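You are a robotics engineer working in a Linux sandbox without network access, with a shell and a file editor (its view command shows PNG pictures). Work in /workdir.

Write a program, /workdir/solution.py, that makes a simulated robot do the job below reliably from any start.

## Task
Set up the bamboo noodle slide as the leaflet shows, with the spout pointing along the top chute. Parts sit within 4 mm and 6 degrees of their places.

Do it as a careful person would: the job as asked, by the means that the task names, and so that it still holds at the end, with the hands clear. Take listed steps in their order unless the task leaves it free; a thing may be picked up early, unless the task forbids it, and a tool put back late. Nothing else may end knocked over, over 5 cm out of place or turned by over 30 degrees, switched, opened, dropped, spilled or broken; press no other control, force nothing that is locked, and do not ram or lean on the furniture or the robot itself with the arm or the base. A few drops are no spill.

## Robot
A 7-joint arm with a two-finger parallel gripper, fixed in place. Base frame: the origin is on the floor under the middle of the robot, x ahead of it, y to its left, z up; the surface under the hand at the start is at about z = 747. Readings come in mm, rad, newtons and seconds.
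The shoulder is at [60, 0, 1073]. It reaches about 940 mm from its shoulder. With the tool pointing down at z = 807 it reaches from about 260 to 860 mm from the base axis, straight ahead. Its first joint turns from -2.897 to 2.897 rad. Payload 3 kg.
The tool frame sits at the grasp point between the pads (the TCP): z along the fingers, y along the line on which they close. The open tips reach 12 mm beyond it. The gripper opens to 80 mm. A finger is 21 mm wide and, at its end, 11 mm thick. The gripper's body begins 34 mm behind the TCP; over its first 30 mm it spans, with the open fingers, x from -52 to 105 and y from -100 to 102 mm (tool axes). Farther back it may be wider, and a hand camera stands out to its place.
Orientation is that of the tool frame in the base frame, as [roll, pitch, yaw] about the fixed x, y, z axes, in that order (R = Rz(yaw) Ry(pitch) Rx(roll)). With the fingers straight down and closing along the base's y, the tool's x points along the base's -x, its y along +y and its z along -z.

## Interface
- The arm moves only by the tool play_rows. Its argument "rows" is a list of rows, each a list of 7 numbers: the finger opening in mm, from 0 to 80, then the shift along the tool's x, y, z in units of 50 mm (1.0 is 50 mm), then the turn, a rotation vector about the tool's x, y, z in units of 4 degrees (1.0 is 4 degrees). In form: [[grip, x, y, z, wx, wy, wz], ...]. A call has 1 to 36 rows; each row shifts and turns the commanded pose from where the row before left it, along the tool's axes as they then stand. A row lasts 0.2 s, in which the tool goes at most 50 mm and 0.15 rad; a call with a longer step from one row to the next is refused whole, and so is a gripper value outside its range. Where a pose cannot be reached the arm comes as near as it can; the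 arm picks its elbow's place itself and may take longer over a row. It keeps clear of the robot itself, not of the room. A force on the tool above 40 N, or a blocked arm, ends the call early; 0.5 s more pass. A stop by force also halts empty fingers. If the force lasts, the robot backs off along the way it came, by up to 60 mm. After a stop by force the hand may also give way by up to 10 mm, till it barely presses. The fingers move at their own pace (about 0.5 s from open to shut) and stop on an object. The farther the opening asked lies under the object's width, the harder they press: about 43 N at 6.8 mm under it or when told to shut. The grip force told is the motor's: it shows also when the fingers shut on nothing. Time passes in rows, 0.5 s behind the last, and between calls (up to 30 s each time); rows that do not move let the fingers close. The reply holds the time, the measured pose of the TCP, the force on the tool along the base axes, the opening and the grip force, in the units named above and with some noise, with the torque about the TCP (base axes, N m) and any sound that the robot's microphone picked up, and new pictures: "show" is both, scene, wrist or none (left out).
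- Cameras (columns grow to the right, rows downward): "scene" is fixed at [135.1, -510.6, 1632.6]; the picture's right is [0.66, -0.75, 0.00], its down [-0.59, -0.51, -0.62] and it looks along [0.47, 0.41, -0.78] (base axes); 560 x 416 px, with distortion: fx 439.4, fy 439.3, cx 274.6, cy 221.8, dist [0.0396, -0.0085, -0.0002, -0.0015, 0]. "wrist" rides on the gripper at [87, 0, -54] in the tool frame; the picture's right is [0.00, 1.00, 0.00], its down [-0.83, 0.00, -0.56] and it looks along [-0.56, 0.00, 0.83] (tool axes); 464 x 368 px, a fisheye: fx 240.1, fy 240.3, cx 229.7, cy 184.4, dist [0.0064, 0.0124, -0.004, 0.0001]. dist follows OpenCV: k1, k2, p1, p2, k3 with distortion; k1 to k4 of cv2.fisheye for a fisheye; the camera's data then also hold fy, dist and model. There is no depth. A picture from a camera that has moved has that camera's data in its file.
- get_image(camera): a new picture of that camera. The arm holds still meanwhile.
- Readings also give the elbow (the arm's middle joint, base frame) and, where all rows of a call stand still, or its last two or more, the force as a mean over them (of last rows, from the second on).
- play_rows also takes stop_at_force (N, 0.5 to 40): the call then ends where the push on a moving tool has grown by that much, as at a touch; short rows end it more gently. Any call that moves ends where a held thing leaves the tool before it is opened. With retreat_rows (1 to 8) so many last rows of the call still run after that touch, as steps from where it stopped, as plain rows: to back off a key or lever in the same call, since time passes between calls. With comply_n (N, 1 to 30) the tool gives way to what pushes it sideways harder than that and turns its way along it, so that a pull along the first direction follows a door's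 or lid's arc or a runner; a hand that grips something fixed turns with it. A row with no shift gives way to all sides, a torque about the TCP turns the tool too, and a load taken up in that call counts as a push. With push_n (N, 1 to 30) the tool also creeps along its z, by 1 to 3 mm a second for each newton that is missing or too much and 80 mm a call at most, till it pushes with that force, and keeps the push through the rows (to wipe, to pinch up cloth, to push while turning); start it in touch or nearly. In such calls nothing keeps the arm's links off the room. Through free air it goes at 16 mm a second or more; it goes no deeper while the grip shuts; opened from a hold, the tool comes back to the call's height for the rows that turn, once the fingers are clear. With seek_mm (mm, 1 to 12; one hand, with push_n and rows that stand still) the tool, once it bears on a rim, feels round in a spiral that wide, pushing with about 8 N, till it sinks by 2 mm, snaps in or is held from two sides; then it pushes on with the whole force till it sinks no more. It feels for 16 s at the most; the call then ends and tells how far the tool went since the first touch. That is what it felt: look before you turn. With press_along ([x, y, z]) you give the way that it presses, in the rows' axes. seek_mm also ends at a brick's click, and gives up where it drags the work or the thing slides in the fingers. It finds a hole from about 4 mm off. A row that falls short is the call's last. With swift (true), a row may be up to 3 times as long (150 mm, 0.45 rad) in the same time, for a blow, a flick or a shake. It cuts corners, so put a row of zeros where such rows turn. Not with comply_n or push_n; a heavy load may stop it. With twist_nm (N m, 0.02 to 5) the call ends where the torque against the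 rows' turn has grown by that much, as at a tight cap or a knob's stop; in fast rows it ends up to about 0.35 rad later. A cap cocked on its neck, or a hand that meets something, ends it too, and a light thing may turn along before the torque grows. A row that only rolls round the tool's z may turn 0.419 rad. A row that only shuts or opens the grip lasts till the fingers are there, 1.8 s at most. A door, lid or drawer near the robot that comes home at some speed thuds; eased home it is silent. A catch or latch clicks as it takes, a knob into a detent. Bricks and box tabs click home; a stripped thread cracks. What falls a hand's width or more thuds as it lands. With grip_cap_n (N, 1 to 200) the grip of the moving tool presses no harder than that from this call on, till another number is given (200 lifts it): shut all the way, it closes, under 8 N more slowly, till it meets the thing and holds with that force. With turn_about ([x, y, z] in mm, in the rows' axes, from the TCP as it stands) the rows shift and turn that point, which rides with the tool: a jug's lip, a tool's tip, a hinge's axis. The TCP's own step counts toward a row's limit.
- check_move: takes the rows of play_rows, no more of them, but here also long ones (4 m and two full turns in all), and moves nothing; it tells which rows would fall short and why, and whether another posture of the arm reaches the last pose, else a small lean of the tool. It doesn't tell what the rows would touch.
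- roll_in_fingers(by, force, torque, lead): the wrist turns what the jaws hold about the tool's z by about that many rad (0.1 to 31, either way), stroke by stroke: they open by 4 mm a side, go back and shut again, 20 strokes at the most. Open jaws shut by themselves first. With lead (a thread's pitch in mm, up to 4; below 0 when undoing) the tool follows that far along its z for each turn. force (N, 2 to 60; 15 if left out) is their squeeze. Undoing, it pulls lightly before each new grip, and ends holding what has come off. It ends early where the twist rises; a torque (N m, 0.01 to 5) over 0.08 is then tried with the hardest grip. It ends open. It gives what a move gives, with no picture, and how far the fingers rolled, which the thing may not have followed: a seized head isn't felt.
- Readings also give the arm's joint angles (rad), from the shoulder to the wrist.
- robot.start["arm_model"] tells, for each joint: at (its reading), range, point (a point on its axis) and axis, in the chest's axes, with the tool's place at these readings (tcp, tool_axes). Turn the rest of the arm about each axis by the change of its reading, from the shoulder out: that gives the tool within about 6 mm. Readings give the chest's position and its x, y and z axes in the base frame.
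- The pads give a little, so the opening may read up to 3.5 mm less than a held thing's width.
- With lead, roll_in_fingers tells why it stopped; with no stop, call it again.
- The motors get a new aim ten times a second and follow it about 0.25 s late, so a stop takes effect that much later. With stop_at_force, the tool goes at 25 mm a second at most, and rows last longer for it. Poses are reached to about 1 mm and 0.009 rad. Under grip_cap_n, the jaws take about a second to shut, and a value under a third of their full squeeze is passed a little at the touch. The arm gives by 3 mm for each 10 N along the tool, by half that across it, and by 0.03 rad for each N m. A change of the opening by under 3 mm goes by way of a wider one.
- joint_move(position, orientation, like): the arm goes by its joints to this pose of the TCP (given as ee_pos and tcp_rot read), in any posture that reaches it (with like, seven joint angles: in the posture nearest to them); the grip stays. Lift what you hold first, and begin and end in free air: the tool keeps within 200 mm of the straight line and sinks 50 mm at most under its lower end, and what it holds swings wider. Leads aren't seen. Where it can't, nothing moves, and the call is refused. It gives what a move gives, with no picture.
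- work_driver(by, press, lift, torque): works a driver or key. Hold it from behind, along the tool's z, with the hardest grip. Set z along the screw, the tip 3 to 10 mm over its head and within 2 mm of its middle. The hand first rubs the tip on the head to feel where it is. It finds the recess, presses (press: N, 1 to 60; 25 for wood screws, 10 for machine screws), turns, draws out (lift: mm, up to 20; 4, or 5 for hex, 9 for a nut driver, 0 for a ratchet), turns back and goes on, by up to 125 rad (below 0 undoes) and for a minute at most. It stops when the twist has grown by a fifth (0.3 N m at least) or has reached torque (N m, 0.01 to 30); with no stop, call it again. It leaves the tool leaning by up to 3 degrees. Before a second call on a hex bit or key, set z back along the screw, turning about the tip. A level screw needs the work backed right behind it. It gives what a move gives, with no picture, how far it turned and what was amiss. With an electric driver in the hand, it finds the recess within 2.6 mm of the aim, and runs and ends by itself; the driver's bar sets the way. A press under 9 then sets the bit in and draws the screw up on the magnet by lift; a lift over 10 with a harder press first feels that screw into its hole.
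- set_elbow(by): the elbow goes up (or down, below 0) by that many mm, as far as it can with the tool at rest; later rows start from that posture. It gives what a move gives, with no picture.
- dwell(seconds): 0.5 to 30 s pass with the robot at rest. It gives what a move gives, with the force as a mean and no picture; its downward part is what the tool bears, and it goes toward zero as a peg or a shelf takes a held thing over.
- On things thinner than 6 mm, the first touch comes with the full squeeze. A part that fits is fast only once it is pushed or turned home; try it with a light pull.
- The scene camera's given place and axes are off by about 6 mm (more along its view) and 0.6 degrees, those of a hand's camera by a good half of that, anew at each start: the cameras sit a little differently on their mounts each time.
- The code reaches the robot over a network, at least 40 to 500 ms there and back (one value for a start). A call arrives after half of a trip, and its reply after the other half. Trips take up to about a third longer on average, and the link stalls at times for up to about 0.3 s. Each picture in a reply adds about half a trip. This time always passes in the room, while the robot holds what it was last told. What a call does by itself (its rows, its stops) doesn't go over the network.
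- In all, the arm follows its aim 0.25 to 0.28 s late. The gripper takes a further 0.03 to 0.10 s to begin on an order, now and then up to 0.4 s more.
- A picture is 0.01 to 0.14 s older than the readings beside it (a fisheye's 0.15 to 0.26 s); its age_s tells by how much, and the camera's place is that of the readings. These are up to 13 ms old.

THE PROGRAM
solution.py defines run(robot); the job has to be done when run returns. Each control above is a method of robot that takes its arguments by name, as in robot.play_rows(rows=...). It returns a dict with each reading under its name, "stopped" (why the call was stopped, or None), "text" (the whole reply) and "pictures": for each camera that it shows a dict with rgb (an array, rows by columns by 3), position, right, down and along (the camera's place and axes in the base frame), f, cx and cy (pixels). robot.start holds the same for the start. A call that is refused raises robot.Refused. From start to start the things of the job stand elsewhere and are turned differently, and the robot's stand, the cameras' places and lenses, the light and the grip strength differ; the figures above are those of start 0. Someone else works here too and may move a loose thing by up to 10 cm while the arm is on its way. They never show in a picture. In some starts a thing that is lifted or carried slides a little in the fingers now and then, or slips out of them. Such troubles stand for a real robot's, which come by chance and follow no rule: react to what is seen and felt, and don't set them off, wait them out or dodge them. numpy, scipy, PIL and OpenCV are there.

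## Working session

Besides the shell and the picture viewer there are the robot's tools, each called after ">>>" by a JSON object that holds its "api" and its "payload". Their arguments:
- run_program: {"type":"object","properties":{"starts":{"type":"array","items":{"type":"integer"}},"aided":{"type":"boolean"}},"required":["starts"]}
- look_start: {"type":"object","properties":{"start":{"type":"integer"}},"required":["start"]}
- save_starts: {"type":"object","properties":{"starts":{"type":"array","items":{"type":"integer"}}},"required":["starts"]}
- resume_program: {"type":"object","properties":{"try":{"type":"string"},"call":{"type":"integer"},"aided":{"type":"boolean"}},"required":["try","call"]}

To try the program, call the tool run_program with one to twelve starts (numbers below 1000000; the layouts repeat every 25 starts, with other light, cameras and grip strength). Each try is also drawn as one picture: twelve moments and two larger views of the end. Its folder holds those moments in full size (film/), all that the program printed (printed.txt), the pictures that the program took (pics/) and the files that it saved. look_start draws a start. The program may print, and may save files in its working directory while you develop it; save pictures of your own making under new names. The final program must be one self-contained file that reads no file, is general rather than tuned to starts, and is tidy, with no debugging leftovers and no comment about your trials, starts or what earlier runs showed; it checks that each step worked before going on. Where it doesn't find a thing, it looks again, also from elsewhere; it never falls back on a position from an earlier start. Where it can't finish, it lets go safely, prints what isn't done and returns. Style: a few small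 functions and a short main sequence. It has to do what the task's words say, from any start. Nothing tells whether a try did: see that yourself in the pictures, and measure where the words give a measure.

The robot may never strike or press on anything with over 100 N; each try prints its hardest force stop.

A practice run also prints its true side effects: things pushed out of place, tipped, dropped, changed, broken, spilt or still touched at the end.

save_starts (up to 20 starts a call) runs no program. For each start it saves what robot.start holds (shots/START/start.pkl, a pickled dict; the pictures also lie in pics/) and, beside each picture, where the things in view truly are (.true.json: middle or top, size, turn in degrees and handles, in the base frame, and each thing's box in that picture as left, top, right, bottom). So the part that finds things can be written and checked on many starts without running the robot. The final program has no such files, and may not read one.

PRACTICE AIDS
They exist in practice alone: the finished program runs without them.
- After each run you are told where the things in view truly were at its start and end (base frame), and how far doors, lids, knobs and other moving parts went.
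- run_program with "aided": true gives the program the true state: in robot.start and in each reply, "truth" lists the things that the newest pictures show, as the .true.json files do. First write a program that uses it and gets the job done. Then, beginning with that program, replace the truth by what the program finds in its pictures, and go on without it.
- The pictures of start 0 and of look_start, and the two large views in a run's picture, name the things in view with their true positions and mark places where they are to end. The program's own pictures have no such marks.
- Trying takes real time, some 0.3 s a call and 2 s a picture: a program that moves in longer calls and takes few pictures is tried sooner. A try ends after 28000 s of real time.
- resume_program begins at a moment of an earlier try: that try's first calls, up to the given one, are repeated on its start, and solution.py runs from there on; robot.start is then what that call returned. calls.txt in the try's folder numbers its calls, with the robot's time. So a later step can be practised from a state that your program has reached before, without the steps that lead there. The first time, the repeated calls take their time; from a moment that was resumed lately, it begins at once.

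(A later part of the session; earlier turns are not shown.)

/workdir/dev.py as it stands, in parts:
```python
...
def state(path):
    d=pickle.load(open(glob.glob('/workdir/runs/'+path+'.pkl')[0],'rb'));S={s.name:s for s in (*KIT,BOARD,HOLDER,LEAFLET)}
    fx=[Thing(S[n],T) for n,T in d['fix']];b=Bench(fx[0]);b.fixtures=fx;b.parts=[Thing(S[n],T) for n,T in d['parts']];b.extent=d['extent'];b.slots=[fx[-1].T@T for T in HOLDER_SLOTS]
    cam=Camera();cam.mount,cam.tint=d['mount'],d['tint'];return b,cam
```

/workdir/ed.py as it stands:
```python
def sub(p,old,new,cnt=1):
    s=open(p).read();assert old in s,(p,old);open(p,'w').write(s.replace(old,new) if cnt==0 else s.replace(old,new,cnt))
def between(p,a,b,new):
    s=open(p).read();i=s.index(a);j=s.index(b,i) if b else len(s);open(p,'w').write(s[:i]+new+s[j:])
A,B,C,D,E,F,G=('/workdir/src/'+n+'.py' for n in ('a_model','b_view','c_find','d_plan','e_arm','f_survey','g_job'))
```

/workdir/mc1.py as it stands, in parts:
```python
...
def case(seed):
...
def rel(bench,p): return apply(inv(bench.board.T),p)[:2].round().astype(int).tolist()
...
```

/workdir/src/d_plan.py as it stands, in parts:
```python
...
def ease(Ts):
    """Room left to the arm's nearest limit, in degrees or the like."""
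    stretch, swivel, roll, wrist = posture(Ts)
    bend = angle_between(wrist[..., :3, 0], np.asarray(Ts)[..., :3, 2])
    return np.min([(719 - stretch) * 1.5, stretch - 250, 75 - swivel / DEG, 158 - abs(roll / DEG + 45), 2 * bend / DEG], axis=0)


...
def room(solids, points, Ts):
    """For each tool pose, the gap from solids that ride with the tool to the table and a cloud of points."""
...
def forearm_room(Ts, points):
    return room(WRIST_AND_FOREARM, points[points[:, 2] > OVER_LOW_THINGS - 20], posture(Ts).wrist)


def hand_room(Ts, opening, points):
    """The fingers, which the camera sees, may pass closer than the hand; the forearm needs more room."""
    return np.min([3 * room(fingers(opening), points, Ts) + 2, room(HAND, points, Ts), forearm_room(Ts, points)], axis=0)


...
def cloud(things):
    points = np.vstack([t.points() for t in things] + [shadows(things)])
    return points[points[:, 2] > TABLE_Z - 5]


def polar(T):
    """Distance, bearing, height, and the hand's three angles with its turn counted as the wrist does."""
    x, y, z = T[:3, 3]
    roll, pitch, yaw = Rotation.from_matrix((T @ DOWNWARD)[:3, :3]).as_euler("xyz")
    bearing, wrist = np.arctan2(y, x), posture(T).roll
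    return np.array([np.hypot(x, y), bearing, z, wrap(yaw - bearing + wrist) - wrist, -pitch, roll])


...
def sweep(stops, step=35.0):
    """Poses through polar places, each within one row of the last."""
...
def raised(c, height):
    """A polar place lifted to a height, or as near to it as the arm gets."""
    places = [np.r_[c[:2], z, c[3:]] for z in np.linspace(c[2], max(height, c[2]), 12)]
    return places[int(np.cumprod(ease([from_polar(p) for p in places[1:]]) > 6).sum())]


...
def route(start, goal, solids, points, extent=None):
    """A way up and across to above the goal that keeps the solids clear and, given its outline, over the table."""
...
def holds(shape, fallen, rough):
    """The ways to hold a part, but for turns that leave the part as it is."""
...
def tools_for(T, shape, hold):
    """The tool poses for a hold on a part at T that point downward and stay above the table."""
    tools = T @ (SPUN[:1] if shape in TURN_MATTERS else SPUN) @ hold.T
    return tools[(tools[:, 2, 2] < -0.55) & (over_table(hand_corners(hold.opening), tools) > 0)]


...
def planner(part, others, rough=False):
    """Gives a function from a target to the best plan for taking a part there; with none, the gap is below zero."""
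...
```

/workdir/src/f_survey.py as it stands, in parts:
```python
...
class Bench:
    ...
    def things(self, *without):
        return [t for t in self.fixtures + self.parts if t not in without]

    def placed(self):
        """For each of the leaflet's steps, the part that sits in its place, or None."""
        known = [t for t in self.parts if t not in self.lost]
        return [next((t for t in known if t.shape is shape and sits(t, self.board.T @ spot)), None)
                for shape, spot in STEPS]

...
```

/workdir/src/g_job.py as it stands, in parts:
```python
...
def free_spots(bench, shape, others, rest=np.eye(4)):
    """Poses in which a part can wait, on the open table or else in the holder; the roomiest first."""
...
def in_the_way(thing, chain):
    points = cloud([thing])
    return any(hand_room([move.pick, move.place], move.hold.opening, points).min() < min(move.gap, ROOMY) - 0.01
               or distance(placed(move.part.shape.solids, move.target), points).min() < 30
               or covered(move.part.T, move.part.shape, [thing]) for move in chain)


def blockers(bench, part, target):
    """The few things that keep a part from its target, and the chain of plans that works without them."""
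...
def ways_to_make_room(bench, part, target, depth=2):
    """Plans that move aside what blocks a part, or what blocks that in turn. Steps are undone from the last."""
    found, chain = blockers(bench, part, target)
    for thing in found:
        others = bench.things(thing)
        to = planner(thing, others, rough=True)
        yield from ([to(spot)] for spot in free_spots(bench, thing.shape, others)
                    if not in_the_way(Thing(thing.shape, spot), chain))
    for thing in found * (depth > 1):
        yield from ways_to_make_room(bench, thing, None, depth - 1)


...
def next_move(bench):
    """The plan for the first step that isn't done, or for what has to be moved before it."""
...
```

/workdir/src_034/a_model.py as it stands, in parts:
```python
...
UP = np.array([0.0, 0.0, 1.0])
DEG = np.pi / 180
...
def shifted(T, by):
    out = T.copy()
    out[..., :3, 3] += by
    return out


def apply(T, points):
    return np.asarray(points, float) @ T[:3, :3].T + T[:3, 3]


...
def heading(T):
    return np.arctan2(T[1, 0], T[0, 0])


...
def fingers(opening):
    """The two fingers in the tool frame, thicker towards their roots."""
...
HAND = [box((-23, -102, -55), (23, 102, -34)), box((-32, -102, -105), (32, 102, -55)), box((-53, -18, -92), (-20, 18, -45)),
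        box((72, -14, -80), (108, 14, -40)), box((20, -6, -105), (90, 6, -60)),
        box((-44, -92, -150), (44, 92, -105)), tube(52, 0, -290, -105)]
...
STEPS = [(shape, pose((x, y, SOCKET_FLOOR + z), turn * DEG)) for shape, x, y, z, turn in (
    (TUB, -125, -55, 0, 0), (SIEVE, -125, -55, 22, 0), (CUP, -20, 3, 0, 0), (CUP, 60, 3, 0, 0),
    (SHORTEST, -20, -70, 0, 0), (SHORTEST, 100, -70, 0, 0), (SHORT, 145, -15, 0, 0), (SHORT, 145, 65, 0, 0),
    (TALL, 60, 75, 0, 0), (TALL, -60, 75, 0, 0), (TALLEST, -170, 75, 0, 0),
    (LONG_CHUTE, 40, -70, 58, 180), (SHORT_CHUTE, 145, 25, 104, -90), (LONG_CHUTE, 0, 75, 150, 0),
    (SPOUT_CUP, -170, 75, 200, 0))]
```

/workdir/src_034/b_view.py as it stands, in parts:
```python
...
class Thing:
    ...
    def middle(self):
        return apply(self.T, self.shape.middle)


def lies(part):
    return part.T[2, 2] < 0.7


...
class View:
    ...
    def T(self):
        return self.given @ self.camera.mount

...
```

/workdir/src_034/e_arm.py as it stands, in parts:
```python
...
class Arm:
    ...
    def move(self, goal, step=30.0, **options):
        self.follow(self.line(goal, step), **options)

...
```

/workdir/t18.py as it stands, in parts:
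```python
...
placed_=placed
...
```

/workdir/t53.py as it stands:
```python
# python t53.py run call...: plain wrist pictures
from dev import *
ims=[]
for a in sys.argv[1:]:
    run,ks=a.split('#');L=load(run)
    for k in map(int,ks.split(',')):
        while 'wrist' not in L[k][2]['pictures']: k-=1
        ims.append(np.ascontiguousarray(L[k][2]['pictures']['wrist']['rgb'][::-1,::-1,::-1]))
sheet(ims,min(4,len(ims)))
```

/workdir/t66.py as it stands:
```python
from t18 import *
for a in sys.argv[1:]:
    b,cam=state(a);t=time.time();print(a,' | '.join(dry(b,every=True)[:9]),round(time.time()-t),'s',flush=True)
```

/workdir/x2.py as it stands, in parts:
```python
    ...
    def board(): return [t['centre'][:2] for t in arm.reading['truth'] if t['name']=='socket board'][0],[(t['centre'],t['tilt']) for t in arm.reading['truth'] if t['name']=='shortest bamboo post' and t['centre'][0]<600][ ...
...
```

```bash
cd /workdir; cat > t68.py <<'E'
from mc1 import *
bench,part,k=case(int(sys.argv[1]));print('step',bench.placed().index(None),'board',bench.board.T[:2,3],heading(bench.board.T)/DEG,[(t.shape.name,rel(bench,t.middle())) for t in bench.parts if t not in bench.placed()])
for n in range(3):
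    target=bench.board.T@STEPS[bench.placed().index(None)][1];target=target if STEPS[bench.placed().index(None)][0] is part.shape else None
    found,chain=blockers(bench,part,target);print([(t.shape.name,rel(bench,t.middle())) for t in found],chain and [(rel(bench,m.target[:3,3]),round(m.gap)) for m in chain])
    for thing in found:
        others=bench.things(thing);to=planner(thing,others,rough=True);S=list(free_spots(bench,thing.shape,others))
        print('  ',thing.shape.name,'pick',to(thing.T).gap,len(S),sum(not in_the_way(Thing(thing.shape,s),chain) for s in S),sum(not in_the_way(Thing(thing.shape,s),chain) and to(s).gap>1 for s in S))
    try: move=next_move(bench)
    except Defeat as e: print(e);break
    move.part.T=move.target;move.part.moves+=1;print('move',move.part.shape.name,rel(bench,move.part.middle()))
E
export OMP_NUM_THREADS=1; python t68.py 8 > o1.txt 2>&1 & python t68.py 53 >o2.txt 2>&1; python t66.py 030_start207/state137 >> o2.txt 2>&1; wait; cat o1.txt o2.txt
```

```text
step 11 board [364. 444.] -46.99999999999999 [('long chute', [-257, 4]), ('short chute', [-386, -38]), ('long chute', [-483, -15]), ('spout cup', [434, 158])]
[('short chute', [-386, -38])] [([-481, 1], 30), ([-502, -21], 18), ([-480, 0], 7)]
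   short chute pick 28.091063323685383 128 124 51
move short chute [360, 0]
[] [([-481, 1], 30), ([-502, -21], 18), ([-480, 0], 7)]
no way to move the long chute
step 12 board [559. 165.] -88.0 [('long chute', [-270, 13]), ('short chute', [-531, 54]), ('spout cup', [518, 124])]
[('spout cup', [518, 124])] [([481, 1], 30), ([455, 15], 17), ([480, 0], 7)]
   spout cup pick 30.0 128 48 15
move spout cup [400, 160]
[] [([481, 1], 30), ([455, 15], 17), ([480, 0], 7)]
no way to move the short chute
030_start207/state137 DEFEAT no way to move the shortest post 0 s
```

```bash
cd /workdir; python - <<'E'
from ed import *
sub(G,"""    found, chain = blockers(bench, part, target)
    for thing in found:
""","""    found, chain = blockers(bench, part, target)
    if chain and not found and depth > 1:
        yield chain
    for thing in found:
""")
E
cat > t69.py <<'E'
from mc1 import *
def why(bench,part):
    print(part.shape.name,part.middle(),'r',norm(part.middle()[:2]).round(),'axis vs radial',(np.degrees(np.arctan2(part.T[1,2],part.T[0,2])-np.arctan2(*part.middle()[1::-1]))).round(),'x',(np.degrees(heading(part.T)-np.arctan2(*part.middle()[1::-1]))).round(),'in leaflet',apply(inv(bench.fixtures[1].T),part.middle()))
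    pts=cloud(bench.fixtures);rows=[]
    for h in holds(part.shape,True,True):
        tools=tools_for(part.T,part.shape,h)
        if not len(tools): continue
        e=np.minimum(ease(tools),ease(shifted(tools,UP*60)));g=hand_room(tools,h.opening,pts)
        rows+=[(min(a-14,b),a,b,h.cost,h.width,*np.degrees(polar(T)[3:]).round()) for a,b,T in zip(e,g,tools)]
    for r in sorted(rows,reverse=True)[:4]: print('   ',np.round(r,1))
b,_=state('030_start207/state137');why(b,[t for t in b.parts if lies(t)][0])
for s in (52,17,67): b,p,_=case(s);why(b,p)
E
python t69.py; python t53.py 030_start207#129,135
```

```text
shortest post [614.84 603.29 758.65] r 861.0 axis vs radial -108.0 x -107.0 in leaflet [-252.85   66.93   11.65]
    [-16.8  12.6 -16.8  15.   70.  -17.   10.   -4. ]
    [-16.8  12.6 -16.8  15.   70.  163.  -10.    4. ]
    [-22.4   6.  -22.4  10.3  26.   72.   22.   -0. ]
    [ -22.4    6.   -22.4   10.3   26.  -108.   -22.     0. ]
spout cup [579.77 661.32 771.  ] r 879.0 axis vs radial 116.0 x 26.0 in leaflet [-329.16  -42.09   24.  ]
    [-26.4 -12.4  -4.2   8.5  48.  122.  -54.    8. ]
    [-26.4 -12.4  -4.2   5.5  48.  122.  -54.    8. ]
    [-26.5 -12.5   7.7   9.8  48.  121.  -50.    8. ]
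    [-26.5 -12.5   7.7   6.8  48.  121.  -50.    8. ]
long chute [999.89 208.67 769.23] r 1021.0 axis vs radial 100.0 x -80.0 in leaflet [-408.92  144.14   22.23]
    [-50.9 -36.9  18.1   4.9  28.  183.  -52.   -6. ]
    [-50.9 -36.9  18.1   1.9  28.  183.  -52.   -6. ]
    [-55.5 -41.5  30.    5.3  28.  184.  -44.   -5. ]
    [-55.5 -41.5  30.    2.3  28.  184.  -44.   -5. ]
long chute [779.29 578.97 772.  ] r 971.0 axis vs radial 19.0 x -71.0 in leaflet [-803.35  -29.69   25.  ]
    [ 5.1 19.1 10.   4.9 28.  16.  38.   0. ]
    [ 5.1 19.1 10.   1.9 28.  16.  38.   0. ]
    [-16.6  -2.6  30.    4.9  28.  196.  -38.    0. ]
    [-16.6  -2.6  30.    1.9  28.  196.  -38.    0. ]
```

View /workdir/v/a.png

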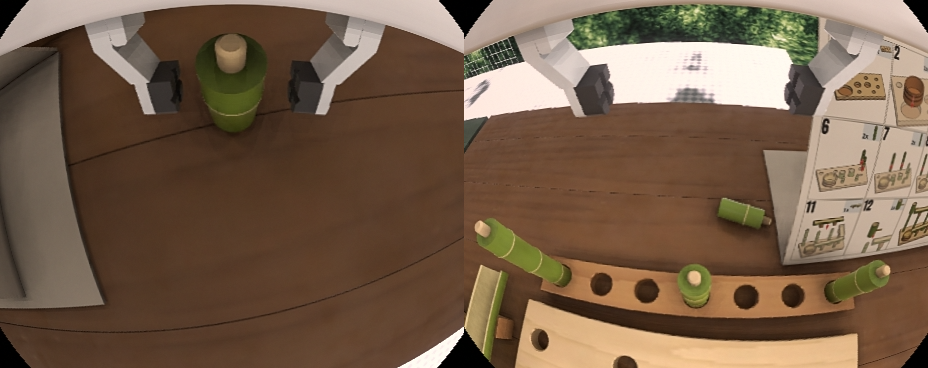

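```bash
cd /workdir; cat > t70.py <<'E'
from mc1 import *
for seed in map(int,sys.argv[1:]):
    bench,part,k=case(seed)
    for n in range(4):
        move=next_move(bench);sol=HAND+fingers(move.hold.width)+placed_(move.part.shape.solids,inv(move.hold.T));pts=cloud(bench.things(move.part))
        s,g=shifted(move.pick,UP*30),shifted(move.place,UP*40)
        if route(s,g,sol,pts) is None:
            a,b=polar(s),polar(g);print(seed,(a*[1,57,1,57,57,57]).round(),(b*[1,57,1,57,57,57]).round())
            for height in range(900,1300,75):
                out=[]
                for drawn_in in (None,740,600):
                    stops=[raised(c,height) for c in (a,b)]
                    if drawn_in: stops[1:1]=[np.r_[min(c[0],drawn_in),c[1],max(height,c[2]),c[3],0,0] for c in stops]
                    ac=sweep(stops,15);out.append(f"z{stops[0][2]:.0f},{stops[-1][2]:.0f} ease {ease(ac).min():.0f} room {room(sol,pts,ac).min():.0f}@{room(sol,pts,ac).argmin()/len(ac):.1f} arm {forearm_room(ac,pts).min():.0f}")
                print('  ',height,' | '.join(out))
            break
        move.part.T=move.target;move.part.moves+=1
E
python t70.py 16 25 33
```

```text
16 [662.   2. 822.  33. -50.   0.] [599. -10. 935. 347.  40.  -0.]
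   900 z900,935 ease -51 room -12@0.3 arm 30 | z900,935 ease -51 room -6@0.9 arm 30 | z900,935 ease -51 room -12@0.1 arm 30
   975 z975,935 ease -51 room -13@0.3 arm 30 | z975,935 ease -51 room -4@0.3 arm 30 | z975,935 ease -51 room 7@0.9 arm 30
   1050 z1050,935 ease -51 room 22@0.3 arm 30 | z1050,935 ease -51 room 21@0.9 arm 30 | z1050,935 ease -51 room 21@0.9 arm 30
   1125 z1098,935 ease -51 room 23@1.0 arm 30 | z1098,935 ease -51 room 23@1.0 arm 30 | z1098,935 ease -51 room 23@1.0 arm 30
   1200 z1097,935 ease -51 room 23@1.0 arm 30 | z1097,935 ease -51 room 23@1.0 arm 30 | z1097,935 ease -51 room 23@1.0 arm 30
   1275 z1069,935 ease -51 room 23@1.0 arm 30 | z1069,935 ease -51 room 23@1.0 arm 30 | z1069,935 ease -51 room 23@1.0 arm 30
25 [764. -43. 796. -85. -46.   0.] [662.  -5. 935. 353.  44.   0.]
   900 z900,935 ease -102 room -16@0.3 arm 30 | z900,935 ease -102 room -12@0.5 arm 30 | z900,935 ease -102 room -12@0.7 arm 30
   975 z975,935 ease -102 room -12@0.5 arm 30 | z975,935 ease -102 room -12@0.5 arm 30 | z975,935 ease -102 room -7@0.7 arm 30
   1050 z1050,935 ease -102 room -12@0.5 arm 30 | z1050,935 ease -102 room -12@0.5 arm 30 | z1050,935 ease -102 room 13@1.0 arm 30
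   1125 z1125,935 ease -102 room -12@0.5 arm 30 | z1125,935 ease -102 room 23@1.0 arm 30 | z1125,935 ease -102 room 18@1.0 arm 30
   1200 z1127,935 ease -102 room -12@0.5 arm 30 | z1127,935 ease -102 room 23@1.0 arm 30 | z1127,935 ease -102 room 22@1.0 arm 30
   1275 z1144,935 ease -102 room -11@0.5 arm 30 | z1144,935 ease -102 room 23@1.0 arm 30 | z1144,935 ease -102 room 23@1.0 arm 30
33 [739.  84. 826.  89.  40.   0.] [ 852.   81.  806. -130.  -49.   -0.]
   900 z900,900 ease -61 room 30@0.0 arm 30 | z900,900 ease -21 room 26@0.4 arm 30 | z900,900 ease -22 room 21@0.4 arm 30
   975 z975,975 ease -73 room 30@0.0 arm 30 | z975,975 ease -21 room 25@0.4 arm 30 | z975,975 ease -22 room 22@0.3 arm 30
   1050 z1050,1028 ease -90 room 30@0.0 arm 30 | z1050,1028 ease -21 room 30@0.0 arm 30 | z1050,1028 ease -22 room 30@0.0 arm 30
   1125 z1125,1009 ease -94 room 30@0.0 arm 30 | z1125,1009 ease -22 room 30@0.0 arm 30 | z1125,1009 ease -22 room 30@0.0 arm 30
   1200 z1200,1021 ease -108 room 30@0.0 arm 30 | z1200,1021 ease -22 room 30@0.0 arm 30 | z1200,1021 ease -22 room 30@0.0 arm 30
   1275 z1193,1019 ease -106 room 30@0.0 arm 30 | z1193,1019 ease -75 room 30@0.0 arm 30 | z1193,1019 ease -22 room 30@0.0 arm 30
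```

```bash
cd /workdir; sed -n '/CARRY #265/,/CARRY #3[0-9][0-9]/p' runs/034_start101/trace.txt | cut -c1-170 | head -40;  sed -n '/CARRY #298/,/CARRY #319/p' runs/034_start102/trace.txt | cut -c1-200 | head -12; sed -n '/CARRY #305/,/CARRY #3[2-9][0-9]/p' runs/034_start105/trace.txt | cut -c1-170 | head -50
```

```text
CARRY #265 long chute [-119   23   33] to [400 120   0] gap 9 pick [ 56. -23.] place [124. -23.] cost 17.6
  #266 n24  [ 254.9  571.5 1000.5] F [0.3 0.  0.6] w 70.0   
  #267 n7  [254.3 571.  875. ] F [ 0.5 -0.1  0.9] w 70.0 pic131  
    sight 0.93/215 est-true [-0.8  2.2 -2.3] tilt 0.0/3 yaw -0.3
  #268 n3  [259.8 579.5 846.4] F [ 0.1 -0.3 -0.1] w 70.0 pic132  
    sight 0.97/193 est-true [-0.8  1.8 -1.6] tilt 0.0/3 yaw -0.2
  #269 n9 {'stop_at_force': 8} [265.1 583.2 821.3] F [ 1.4 -0.2  0.1] w 70.0 pic133  
    sight 0.91/172 est-true [-1.3  2.2 -1.5] tilt 0.0/3 yaw -0.2
  #270 n1  [265.3 583.2 821.1] F [ 0.   0.1 -0.6] w 47.3   
  #271 n4  [265.2 582.8 851.6] F [-0.6  0.5 -0.5] w 47.3   
  #272 n23  [ 667.6  240.  1031.6] F [-0.3  0.1 -2. ] w 47.2   
  #273 n2  [ 667.6  240.  1031.6] F [ 0.8  0.8 -1.5] w 47.2 pic134  
    measure 0.58/168 d [ 0.6  0.9 -0.2  0.2 -1.3  0.1] est-true [-1.5  0.7 -1.9] tilt 1.2/4 yaw 0.1
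  #274 n13  [667.7 242.5 825.7] F [ 0.2 -0.4  0.1] w 47.2 pic135  
    measure 0.89/172 d [-0.1 -0.  -0.1  0.2 -0.2  0. ] est-true [-1.5  0.9 -2.4] tilt 0.5/3 yaw -0.2
    board 0.00/7 [-0.  0.  0.  0.  0.  0.] est-true [-0.  -1.5 -0.7] tilt 0.0/0 yaw -0.1
  #275 n3  [667.8 241.7 818.6] F [ 0.4  0.5 -1.4] w 47.2 pic136  
    measure 0.94/172 d [-0.1  0.2  0.3  0.1 -0.1  0. ] est-true [-1.4  0.9 -2.6] tilt 0.2/4 yaw -0.2
    board 0.00/5 [-0.  0.  0.  0.  0.  0.] est-true [-0.  -1.5 -0.7] tilt 0.0/0 yaw -0.1
  #276 n3  [667.8 241.8 815.3] F [-0.3  0.4 -1. ] w 47.2 pic137  
    measure 0.96/172 d [ 0.2 -0.  -0.1  0.1  0.1  0.1] est-true [-1.7  1.2 -2.4] tilt 0.1/4 yaw 0.3
    board 0.00/2 [-0.  0.  0.  0.  0.  0.] est-true [-0.  -1.5 -0.7] tilt 0.0/0 yaw -0.1
  #277 n16 {'stop_at_force': 5, 'comply_n': 1.5} [668.9 242.4 788.1] F [-0.1 -0.1  0.4] w 47.2  stopped in row 16: the force on the tool changed by as much as was asked; 
    insert True [ 1.6  1.2 -1. ]
  #278 n1  [668.9 242.4 788.1] F [-0.2 -0.4 -0.4] w 70.1   
  #279 n7  [662.2 231.1 841.1] F [-1. -1.  0.] w 70.1 pic138  
    board 1.02/14 [-0.  0.  0.  0.  0.  0.] est-true [-0.  -1.5 -0.7] tilt 0.0/0 yaw -0.1
    sight 1.02/212 est-true [-0.7 -0.7 -0.6] tilt 0.0/0 yaw -0.3
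CARRY #279 long chute [400 120   0] to [ 40 -70  66] gap 26 pick [-48. -12.] place [-95. -12.] cost 5.6
  #280 n27  [700.1 219.4 865.1] F [0.4 0.2 0.1] w 70.1   
  #281 n3  [700.7 220.2 849.4] F [ 0.4 -0.2  0.1] w 70.1 pic139  
    sight 0.95/255 est-true [ 0.2 -0.3 -0.9] tilt 0.0/0 yaw -0.3
  #282 n3  [703.5 218.4 820.7] F [-0.8 -0.2 -0.7] w 70.1 pic140  
    sight 1.02/207 est-true [ 0.4 -0.1 -0.7] tilt 0.0/0 yaw -0.3
  #283 n9 {'stop_at_force': 8} [703.7 219.8 792.1] F [0.2 0.5 0. ] w 70.1 pic141  
    sight 1.02/159 est-true [ 0.4 -0.2 -0.7] tilt 0.0/0 yaw -0.3
  #284 n1  [703.6 219.8 792.1] F [-0.5  0.8 -0.2] w 49.1   
  #285 n4  [703.4 220.2 822. ] F [-0.5 -0.3 -0.6] w 49.1   
  #286 n18  [326.2 365.  960. ] F [-0.3 -1.1 -0.8] w 49.1   
  #287 n2  [326.3 365.1 959.8] F [ 0.6 -1.  -0.3] w 49.1 pic142  
CARRY #298 short chute [-79  26  46] to [400   0   0] gap 6 pick [-99. -15.] place [-84. -33.] cost 11.8
  #299 n10  [386.7 497.7 969.9] F [-0.8 -0.2 -0.5] w 70.0   
  #300 n4  [387.9 499.  920.4] F [ 0.1 -0.7  0.8] w 70.0 pic149  
    sight 0.88/205 est-true [-0.4 -0.  -0.8] tilt 20.6/21 yaw -0.4
  #301 n3  [383.9 494.5 891.4] F [-0.1 -0.1  0.2] w 70.0 pic150  
    sight 0.95/188 est-true [-0.4 -0.  -0.7] tilt 20.4/21 yaw -0.2
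  #302 n9 {'stop_at_force': 8} [381.2 491.1 870.8] F [-1.1 -0.1  0.5] w 70.0 pic151 stopped in row 9: the force on the tool changed by as much as was asked; the commanded pose now lies on the row's li
MISHAP stopped in row 9: the force on the tool changed by as much as was asked; the commanded pose now lies on the row's line, as far along as the tool got (last fit 0.95/188)
  #303 n4  [386.8 495.8 909.4] F [ 0.   0.3 -0.2] w 70.0   
  #304 n24  [  78.2  625.3 1046.1] F [ 0.7 -1.   1.1] w 79.9   
  #305 n3  [  78.5  624.8 1045.8] F [-0.1 -0.3  0.4] w 79.9 pic152  
  #306 n10  [ 249.   716.  1046.6] F [-0.7 -0.2  0.4] w 79.9   
CARRY #305 short chute [-380  -60   24] lying to [-400    0    0] gap 7 pick [89. 41.] place [ 88. -50.] cost 2.0
  #306 n29  [-56.7 668.4 878.5] F [-0.8  0.4  0.7] w 49.8   
  #307 n3  [-55.3 668.8 849.8] F [-0.5 -0.1  1. ] w 49.8 pic152  
    sight 0.78/347 est-true [-1.3 -0.5  0.5] tilt 90.6/90 yaw -0.0
  #308 n3  [-55.7 668.6 824.2] F [-0.4  0.   0. ] w 49.8 pic153  
    sight 0.70/282 est-true [-2.   0.3  0. ] tilt 89.7/90 yaw 0.5
  #309 n10 {'stop_at_force': 8} [-57.2 670.6 795.6] F [ 0.3  0.  -0.1] w 49.8 pic154  
    sight 0.50/173 est-true [-2.1  0.3  0.1] tilt 89.3/90 yaw 0.3
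  #310 n1  [-57.1 670.6 795.5] F [0.4 0.7 0.2] w 27.5   
  #311 n4  [-57.4 670.6 825.9] F [-0.2 -0.4 -0.4] w 27.5   
  #312 n15  [-71.5 724.1 887.4] F [-0.4 -0.3 -1.6] w 27.5   
  #313 n2  [-72.5 724.4 888.4] F [ 0.   0.4 -0.9] w 27.5 pic155  
    measure 1.01/176 d [ 0.4 -1.1 -2.1  0.2 -0.2 -0.2] est-true [-1.1 -0.1 -1.2] tilt 0.4/1 yaw 0.2
  #314 n7  [-70.5 722.8 800.4] F [ 0.1  0.1 -0.5] w 27.5 pic156  
    measure 1.01/176 d [-0.1 -0.4  0.   0.1 -0.1 -0. ] est-true [-1.5 -0.5 -1.3] tilt 0.0/1 yaw -0.2
    board 0.95/14 [-0.  0.  0.  0.  0.  0.] est-true [-1.7 -0.6 -0.7] tilt 0.0/0 yaw -0.5
  #315 n3  [-70.7 722.1 794.7] F [ 0.1  0.5 -1.5] w 27.5 pic157  
    measure 1.01/176 d [ 0.2  0.2  0.2  0.  -0.1  0. ] est-true [-1.4 -0.4 -1. ] tilt 0.1/1 yaw -0.2
    board 0.00/6 [-0.  0.  0.  0.  0.  0.] est-true [-1.7 -0.6 -0.7] tilt 0.0/0 yaw -0.5
  #316 n18 {'stop_at_force': 5, 'comply_n': 1.5} [-71.1 722.5 783.1] F [-0.4 -0.8  0.3] w 27.4  stopped in row 9: the force on the tool changed by as much as was asked; t
  #317 n12 {'push_n': 7, 'comply_n': 1.5} [-72.6 723.  780.2] F [-0.4 -0.1  5.6] w 27.4   
  #318 n10 {'stop_at_force': 5, 'comply_n': 1.5} [-73.8 722.7 774.9] F [ 0.4 -0.1 -0.4] w 27.4  stopped in row 5: the force on the tool changed by as much as was asked; t
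  #319 n12 {'push_n': 7, 'comply_n': 1.5} [-73.9 723.  774.8] F [ 0.6 -0.5  6.8] w 27.4   
    insert False [-3.1  0.3 10.3]
  #320 n6 {'comply_n': 2} [-73.9 722.2 791.2] F [-0.2 -0.9 -1.8] w 27.4   
  #321 n3  [-71.6 722.9 800.1] F [ 0.  -0.3  0.1] w 27.4 pic158  
    measure 1.00/205 d [-5.9 -0.1 11.5 -0.3 -2.3 -0. ] est-true [-1.1 -0.2 -1.2] tilt 2.0/2 yaw -0.2
    board 0.95/14 [-0.  0.  0.  0.  0.  0.] est-true [-1.7 -0.6 -0.7] tilt 0.0/0 yaw -0.5
  #322 n3  [-77.2 722.2 806.4] F [ 0.5 -0.6 -0.5] w 27.4 pic159  
    measure 1.00/205 d [ 0.1 -0.  -0.1  0.1  0.  -0. ] est-true [-1.7  0.1 -1.1] tilt 0.3/1 yaw -0.3
    board 0.93/22 [-0.  0.  0.  0.  0.  0.] est-true [-1.7 -0.6 -0.7] tilt 0.0/0 yaw -0.5
  #323 n3  [-75.9 722.2 802.1] F [ 0.4  0.6 -0.7] w 27.4 pic160  
    measure 1.00/205 d [-0.3  0.1 -0.1 -0.  -0.1  0. ] est-true [-1.6  0.  -1.3] tilt 0.2/0 yaw -0.3
    board 0.88/21 [-0.  0.  0.  0.  0.  0.] est-true [-1.7 -0.6 -0.7] tilt 0.0/0 yaw -0.5
  #324 n15 {'stop_at_force': 5, 'comply_n': 1.5} [-76.9 722.7 774.9] F [0.  0.4 0.2] w 27.4  stopped in row 15: the force on the tool changed by as much as was asked; the
    insert True [-1.   0.4 -1.4]
  #325 n1  [-77.  722.7 774.8] F [-0.5  0.3 -0.1] w 49.5   
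  #326 n4  [-99.8 720.7 793.8] F [ 0.   0.2 -0.6] w 49.5   
  #327 n7  [-100.8  721.1  849.4] F [-0.5  0.7  1.2] w 49.5 pic161  
    board 0.91/84 [-0.8  0.8  0.9  0.  -0.1  0. ] est-true [-1.8  0.5 -0.7] tilt 0.0/0 yaw -0.5
    sight 0.99/213 est-true [-0.9 -0.  -0.5] tilt 0.0/0 yaw 0.1
CARRY #327 tallest post [-400  159    0] to [-170   75    8] gap 30 pick [ 0. 12.] place [ 4. 12.] cost 0.6
```

```bash
cd /workdir && ls && wc -l src/*.py && cat build.py ed.py && ls runs | tail -5
```

```text
build.py
cam.py
colstat.py
dev.py
e1.py
e2.py
ed.py
ev_cases.py
fitb.py
fitb2.py
keep
keep.py
lib0.py
mc0.py
mc1.py
mc2.py
mon.sh
mon.txt
mont.py
mount0.npy
o1.txt
o2.txt
pics
pics.py
rec_cases.py
runs
seq
seq_new
seq_old
shots
solution.py
spies.py
spout.pkl
src
src_022
src_023
src_024
src_029
src_030
src_030b
src_033
src_034
start0
t1.py
t10.py
t11.py
t12.py
t13.py
t14.py
t15.py
t16.py
t17.py
t18.py
t19.py
t2.py
t20.py
t21.py
t22.py
t23.py
t24.py
t25.py
t26.py
t27.py
t28.py
t29.py
t3.py
t30.py
t31.py
t32.py
t33.py
t34.py
t35.py
t36.py
t37.py
t38.py
t39.py
t4.py
t40.py
t41.py
t42.py
t43.py
t44.py
t45.py
t46.py
t47.py
t48.py
t49.py
t5.py
t50.py
t51.py
t52.py
t53.py
t54.py
t55.py
t56.py
t57.py
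t58.py
t59.py
t6.py
t60.py
t61.py
t62.py
t63.py
t64.py
t65.py
t66.py
t67.py
t68.py
t69.py
t7.py
t70.py
t8.py
t9.py
tl.py
tr.py
unw.py
v
wrap.py
x1.py
x2.py
x3.py
x4.py
  313 src/a_model.py
  220 src/b_view.py
  153 src/c_find.py
  294 src/d_plan.py
   78 src/e_arm.py
  239 src/f_survey.py
  366 src/g_job.py
 1663 total
import sys,glob
parts=[open(f).read() for f in sorted(glob.glob('/workdir/src/*.py'))]
for f in sys.argv[1:]:
    parts.append('\n\n'+open('/workdir/'+f).read().replace("exec(open('/workdir/spies.py').read()) if False else None\nSPIES\n",open('/workdir/spies.py').read()))
open('/workdir/solution.py','w').write(''.join(parts))
compile(''.join(parts),'solution.py','exec')
def sub(p,old,new,cnt=1):
    s=open(p).read();assert old in s,(p,old);open(p,'w').write(s.replace(old,new) if cnt==0 else s.replace(old,new,cnt))
def between(p,a,b,new):
    s=open(p).read();i=s.index(a);j=s.index(b,i) if b else len(s);open(p,'w').write(s[:i]+new+s[j:])
A,B,C,D,E,F,G=('/workdir/src/'+n+'.py' for n in ('a_model','b_view','c_find','d_plan','e_arm','f_survey','g_job'))
034_start105
034_start106
034_start107
034_start108
034_start109
```

```bash
cd /workdir && cat src/d_plan.py
```

```text
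# ---------------------------------------------------------------- where the hand can go

SHOULDER = np.array([60.0, 0.0, 1073.0])
UPPER_ARM, FOREARM, WRIST_BEHIND, WRIST_ASIDE = 326.6, 392.8, 214.0, 88.0
WRIST_AND_FOREARM = [tube(66, 0, -140, 65, T=pose(roll=90 * DEG)), box((-300, -70, -66), (0, 140, 66))]
DOWNWARD = np.diag([-1.0, 1, -1, 1])
AMPLE, OVER_LOW_THINGS = 30.0, TABLE_Z + 92


def hand_pose(at, yaw=0.0, lean=0.0, roll=0.0):
    """Fingers down and leaning towards the yaw's direction, with the camera on the opposite side."""
    return pose(at, yaw, -lean, roll) @ DOWNWARD


Posture = namedtuple("Posture", "stretch swivel roll wrist")


def posture(Ts):
    """For tool poses, with the elbow up: the arm's stretch, the forearm's swivel, the hand's roll, the wrist's pose."""
    x, y, z, tcp = np.moveaxis(np.asarray(Ts)[..., :3, :], -1, 0)
    wrist = behind = tcp - WRIST_BEHIND * z - SHOULDER
    for _ in range(4):
        stretch = norm(wrist, axis=-1, keepdims=True)
        bend = np.arccos(np.minimum(1, (stretch ** 2 + FOREARM ** 2 - UPPER_ARM ** 2) / (2 * stretch * FOREARM)))
        rise, ahead = np.arcsin(wrist[..., 2:] / stretch) - bend, unit(wrist * [1, 1, 0])
        forearm, above = np.cos(rise) * ahead + np.sin(rise) * UP, np.cos(rise) * UP - np.sin(rise) * ahead
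        out = unit(forearm - dot(forearm, z)[..., None] * z)
        wrist = behind - WRIST_ASIDE * out
    left, frames = np.cross(out, z), np.array(Ts)
    frames[..., :3, :] = np.stack([forearm, left, np.cross(forearm, left), wrist + SHOULDER], -1)
    roll = wrap(np.arctan2(dot(out, y), -dot(out, x)) + 45 * DEG) - 45 * DEG
    return Posture(norm(wrist, axis=-1), angle_between(frames[..., :3, 2], above), roll, frames)


def ease(Ts):
    """Room left to the arm's nearest limit, in degrees or the like."""
    stretch, swivel, roll, wrist = posture(Ts)
    bend = angle_between(wrist[..., :3, 0], np.asarray(Ts)[..., :3, 2])
    return np.min([(719 - stretch) * 1.5, stretch - 250, 75 - swivel / DEG, 158 - abs(roll / DEG + 45), 2 * bend / DEG], axis=0)


def corners_of(solids):
    return np.vstack([apply(s.T, list(product(*zip(s.lo, s.hi)))) for s in solids])


def over_table(points, Ts):
    """For each pose, the height over the table of the lowest of the points that ride with it."""
    return (Ts[:, 2, :3] @ points.T).min(axis=1) + Ts[:, 2, 3] - TABLE_Z


def room(solids, points, Ts):
    """For each tool pose, the gap from solids that ride with the tool to the table and a cloud of points."""
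    corners = corners_of(solids)
    lo, hi, near = corners.min(axis=0)[:, None] - AMPLE, corners.max(axis=0)[:, None] + AMPLE, []
    for T in Ts:
        p = T[:3, :3].T @ (points - T[:3, 3]).T
        near.append(p.T[((p > lo) & (p < hi)).all(axis=0)])
    gaps = np.split(distance(solids, np.vstack(near)), np.cumsum([len(p) for p in near])[:-1])
    return np.minimum([d.min(initial=AMPLE) for d in gaps], over_table(corners, np.array(Ts)))


def forearm_room(Ts, points):
    return room(WRIST_AND_FOREARM, points[points[:, 2] > OVER_LOW_THINGS - 20], posture(Ts).wrist)


def hand_room(Ts, opening, points):
    """The fingers, which the camera sees, may pass closer than the hand; the forearm needs more room."""
    return np.min([3 * room(fingers(opening), points, Ts) + 2, room(HAND, points, Ts), forearm_room(Ts, points)], axis=0)


def shadows(things):
    """Points under the parts that stand on posts: nothing can be reached there from above."""
    raised = [t.points()[::3] for t in things if t.T[2, 3] > TABLE_Z + 50 and not lies(t)]
    return np.vstack([np.zeros((0, 3))] + [p - UP * down for p in raised for down in range(25, 200, 25)])


def cloud(things):
    points = np.vstack([t.points() for t in things] + [shadows(things)])
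    return points[points[:, 2] > TABLE_Z - 5]


def polar(T):
    """Distance, bearing, height, and the hand's three angles with its turn counted as the wrist does."""
    x, y, z = T[:3, 3]
    roll, pitch, yaw = Rotation.from_matrix((T @ DOWNWARD)[:3, :3]).as_euler("xyz")
    bearing, wrist = np.arctan2(y, x), posture(T).roll
    return np.array([np.hypot(x, y), bearing, z, wrap(yaw - bearing + wrist) - wrist, -pitch, roll])


def from_polar(c):
    return hand_pose((c[0] * np.cos(c[1]), c[0] * np.sin(c[1]), c[2]), c[1] + c[3], c[4], c[5])


def sweep(stops, step=35.0):
    """Poses through polar places, each within one row of the last."""
    poses = []
    for a, b in zip(stops, stops[1:]):
        d = b - a
        n = int(max(norm([d[0], d[1] * max(a[0], b[0]), d[2]]) / step, (abs(d[1] + d[3]) + norm(d[4:])) / 0.13)) + 1
        poses += [from_polar(a + d * (i + 1) / n) for i in range(n)]
    return poses


def raised(c, height):
    """A polar place lifted to a height, or as near to it as the arm gets."""
    places = [np.r_[c[:2], z, c[3:]] for z in np.linspace(c[2], max(height, c[2]), 12)]
    return places[int(np.cumprod(ease([from_polar(p) for p in places[1:]]) > 6).sum())]


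def margin(extent, points):
    """How far inside the table's outline the outermost of the points lies."""
    return min(cv2.pointPolygonTest(extent, p, True) for p in points[:, :2].tolist())


def swings_out(extent, poses):
    """By how much a way comes nearer to the table's edge than is safe, or than its ends are."""
    spots = np.array(poses)[:, :3, 3]
    return 0 if extent is None else max(0, min(margin(extent, spots[[0, -1]]) - 10, 120) - margin(extent, spots))


def route(start, goal, solids, points, extent=None):
    """A way up and across to above the goal that keeps the solids clear and, given its outline, over the table."""
    a, b, ways = polar(start), polar(goal), []
    hang = max(T[2, 3] - apply(T, corners_of(solids))[:, 2].min() for T in (start, goal))
    lowest = max(min(a[2], b[2]), OVER_LOW_THINGS + hang)
    for height, drawn_in in product(np.arange(lowest, 1300, 25), (None, 740, 670, 600)):
        stops = [raised(c, height) for c in (a, b)]
        if drawn_in:
            stops[1:1] = [np.r_[min(c[0], drawn_in), c[1], max(height, c[2]), c[3], 0, 0] for c in stops]
        across = sweep(stops, 15)
        gap = ease(across).min() > 3 and min(room(solids, points, across).min(), forearm_room(across, points).min())
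        if gap > 5:
            ways.append((min(gap, 22) - swings_out(extent, across) / 5, [a, *stops]))
            if ways[-1][0] == 22:
                break
    return sweep(max(ways, key=lambda way: way[0])[1]) if ways else None


# A hold is the tool's pose in a part's frame, with the jaws' opening on the way in and the part's width.
Hold = namedtuple("Hold", "T opening width cost")
Stand = namedtuple("Stand", "merit gap tool")
NO_STAND = Stand(-np.inf, -99, None)
Plan = namedtuple("Plan", "part target hold pick place gap")
LEANS = np.array([0, 12, -12, 24, -24, 33, -33, 40, -40, 47, -47]) * DEG
RIGHTING_LEANS = np.array([36, 40, 44, 48, 54]) * DEG
CROSSWISE_LEANS = np.array([0, 14, -14, 26, -26, 38, -38]) * DEG
# Where a chute's foot can be pinched clear of the trough (y, z), and the hand's slant from above (degrees).
FOOT_PINCHES = [(24, 18.5, 49.5), (21, 11, 66), (20, 10, 78), (19, 9, 90), (19, 8, 105),
                (20, 7, 128), (20, 7, 136), (19, 6, 144), (12, 5, 162), (5, 5, 180)]
FREE_SPINS = np.arange(0, 360, 10) * DEG
SPUN = np.array([pose(yaw=yaw) for yaw in FREE_SPINS])
IN_SIGHT = 90.0  # how far behind the fingers the camera sees a held chute's end


def feet_of(chute):
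    return [(block.lo[0] + block.hi[0]) / 2 for block in chute.solids[-2:]]


def chute_grips(shape, rough):
    """Across the trough; rough grips, far out or tilted sideways between the feet, only do to set it down."""
    end, feet = shape.points[:, 0].max(), max(feet_of(shape))
    ways = [(x, 0) for x in (0, -25, 25, -50, 50, -72, 72) if abs(x) < end - 40 or rough]
    if rough:
        ways += product((0, -feet - 30, feet + 30), np.array([14, -14, 25, -25]) * DEG)
    return [(pose((x, 0, CHUTE_RIM - 3 - x * CHUTE_SLOPE), yaw, roll=tilt) @ pose(-UP * 9 * abs(tilt)), 48,
             abs(x) / 10 + 25 * abs(tilt) + 10 * (end + x * np.cos(yaw) > IN_SIGHT and not rough))
            for (x, tilt), yaw in product(ways, (0, np.pi))]


def grips(shape, rough):
    """Where a standing part can be gripped, as (frame, width, cost); the jaws close along the frame's y."""
    top = shape.height
    if shape in (TUB, SIEVE):
        return [(pose((0, 49.6, 46) if shape is TUB else (0, 54, 45), yaw), 5, 0) for yaw in (0, np.pi)]
    if shape in CHUTES:
        return chute_grips(shape, rough)
    if shape in POSTS:
        return [(pose(UP * (top - 25)), 26, 0), (pose(UP * (top - 17)), 26, 3)]
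    yaws = FREE_SPINS[::2] if shape is SPOUT_CUP else [np.pi]
    return [(pose(UP * (top - 10), yaw), 48, 6 * (np.cos(yaw) > 0.4)) for yaw in yaws]


def foot_grips(shape):
    """Grips on a fallen chute: on a foot from all round, to roll it over, or across a foot, to fetch it."""
    for x, yaw in product(feet_of(shape), (0, np.pi)):
        for (y, z, slant), side in product(FOOT_PINCHES, (-1, 1)):
            yield (pose((x, side * y, z), roll=-side * slant * DEG) @ pose(yaw=yaw + 90 * DEG), 28, abs(slant - 90) / 20), 0
        to_rim = CHUTE_RIM - x * CHUTE_SLOPE
        across = [(pose((x, side * 19, to_rim / 2), roll=-side * 90 * DEG), to_rim) for side in (-1, 1)]
        for (frame, width), lean in product(across + [(pose((x, 0, 8), roll=np.pi), 50)], LEANS):
            yield (frame @ pose(yaw=yaw), width, 4), lean


def fallen_grips(shape):
    """Grips on a fallen part with their leans: aslant at an end to right it; crosswise or end to end to fetch it."""
    if shape in CHUTES:
        return foot_grips(shape)
    top, width = shape.height, 2 * shape.solids[0].outer
    yaws = FREE_SPINS[::3] if shape is SPOUT_CUP else [0]
    if shape in POSTS:
        ends, off_axis = [pose(UP * (top - 22))], 6.5
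    else:
        ends, off_axis = [pose(UP * (top - 10)), pose(UP * 10, pitch=np.pi)], 2
    ways = [(T @ pose(yaw=yaw) @ pose((-off_axis, 0, 0)), width, RIGHTING_LEANS, 0) for T, yaw in product(ends, yaws)]
    ways += [(pose(UP * z, yaw, -90 * DEG) @ pose(UP * 4, turn), width, CROSSWISE_LEANS, 4 + abs(z - top / 2) / 15)
             for z, turn, yaw in product(spaced(4, top - 12 * (shape in POSTS) - 4, 22), (0, np.pi), yaws)]
    ways += [(pose(UP * top / 2, roll=side * 90 * DEG) @ pose(UP * 6.5), top, [0], 12) for side in (-1, 1)]
    return [((T, span, cost), lean) for T, span, leans, cost in ways for lean in leans]


def can_roll(shape):
    return shape in (*POSTS, CUP, SPOUT_CUP)


def has_fallen(part):
    return lies(part) and part.shape not in (TUB, SIEVE)


@cache
def holds(shape, fallen, rough):
    """The ways to hold a part, but for turns that leave the part as it is."""
    ways, found = fallen_grips(shape) if fallen else product(grips(shape, rough), LEANS), []
    for ((frame, width, cost), lean), (spare, extra) in product(ways, ((22, 0), (10, 3))):
        T = frame @ hand_pose((0, 0, 0), 0, lean)
        own = apply(inv(T), shape.points)
        touched = distance(HAND, own).min() <= 5 or fallen and distance(fingers(width + spare), own).min() < 1
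        if width + spare <= 80 and not touched:
            found.append(Hold(T, width + spare, width, cost + extra + 14 * min(lean ** 2, 0.7)))
    return found


@cache
def hand_corners(opening):
    return corners_of(fingers(opening) + HAND)


def tools_for(T, shape, hold):
    """The tool poses for a hold on a part at T that point downward and stay above the table."""
    tools = T @ (SPUN[:1] if shape in TURN_MATTERS else SPUN) @ hold.T
    return tools[(tools[:, 2, 2] < -0.55) & (over_table(hand_corners(hold.opening), tools) > 0)]


def best_stand(T, shape, hold, points, lift):
    """The roomiest tool pose for a hold on a part at T; its merit is 0 at best."""
    tools = tools_for(T, shape, hold)
    slack = np.minimum(ease(tools), ease(shifted(tools, UP * lift))) if len(tools) else np.zeros(0)
    tools, slack = tools[slack > 14], slack[slack > 14]
    if not len(tools):
        return NO_STAND
    gaps = hand_room(tools, hold.opening, points)
    merits = -np.maximum(18 - gaps, 0) ** 2 / 12 - 8 * np.exp(-slack / 20) - 0.3 * abs(posture(tools).roll)
    best = merits.argmax()
    return Stand(merits[best], gaps[best], tools[best]) if gaps[best] > 0 else NO_STAND


def lift_height(T, others):
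    """How far a part at T has to rise to pass over its neighbours."""
    points = cloud([t for t in others if t.shape is not LEAFLET])
    return max(60, points[norm(points[:, :2] - T[:2, 3], axis=1) < 130, 2].max(initial=0) + 15 - T[2, 3])


def covered(T, shape, others):
    return distance(placed(shape.solids, T), shadows(others)).min(initial=1) < -1


def stands(T, shape, every, others):
    """Gives a function from a hold's number to its best stand on a part at T."""
    if covered(T, shape, others):
        return lambda i: NO_STAND
    points, lift = cloud(others), lift_height(T, others)
    near = points[norm(points[:, :2] - T[:2, 3], axis=1) < 330 + (points[:, 2] - TABLE_Z)]
    return cache(lambda i: best_stand(T, shape, every[i], near, lift))


def planner(part, others, rough=False):
    """Gives a function from a target to the best plan for taking a part there; with none, the gap is below zero."""
    every = [hold._replace(cost=hold.cost + 4 * sum(np.allclose(hold.T, T) for T in part.failed_holds))
             for hold in holds(part.shape, has_fallen(part), rough)]
    every = sorted((hold for hold in every if len(tools_for(part.T, part.shape, hold))), key=lambda hold: hold.cost)
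    pick = stands(part.T, part.shape, every, others)

    def plan(target):
        place, best, top = stands(target, part.shape, every, others), Plan(part, target, None, None, None, -99), -np.inf
        for i, hold in enumerate(every):
            if -hold.cost > top and len(tools_for(target, part.shape, hold)) and pick(i).merit - hold.cost > top:
                merit = pick(i).merit + place(i).merit - hold.cost
                if merit > top:
                    top, gap = merit, min(pick(i).gap, place(i).gap)
                    best = Plan(part, target, hold, pick(i).tool, place(i).tool, gap)
        return best

    return plan
```

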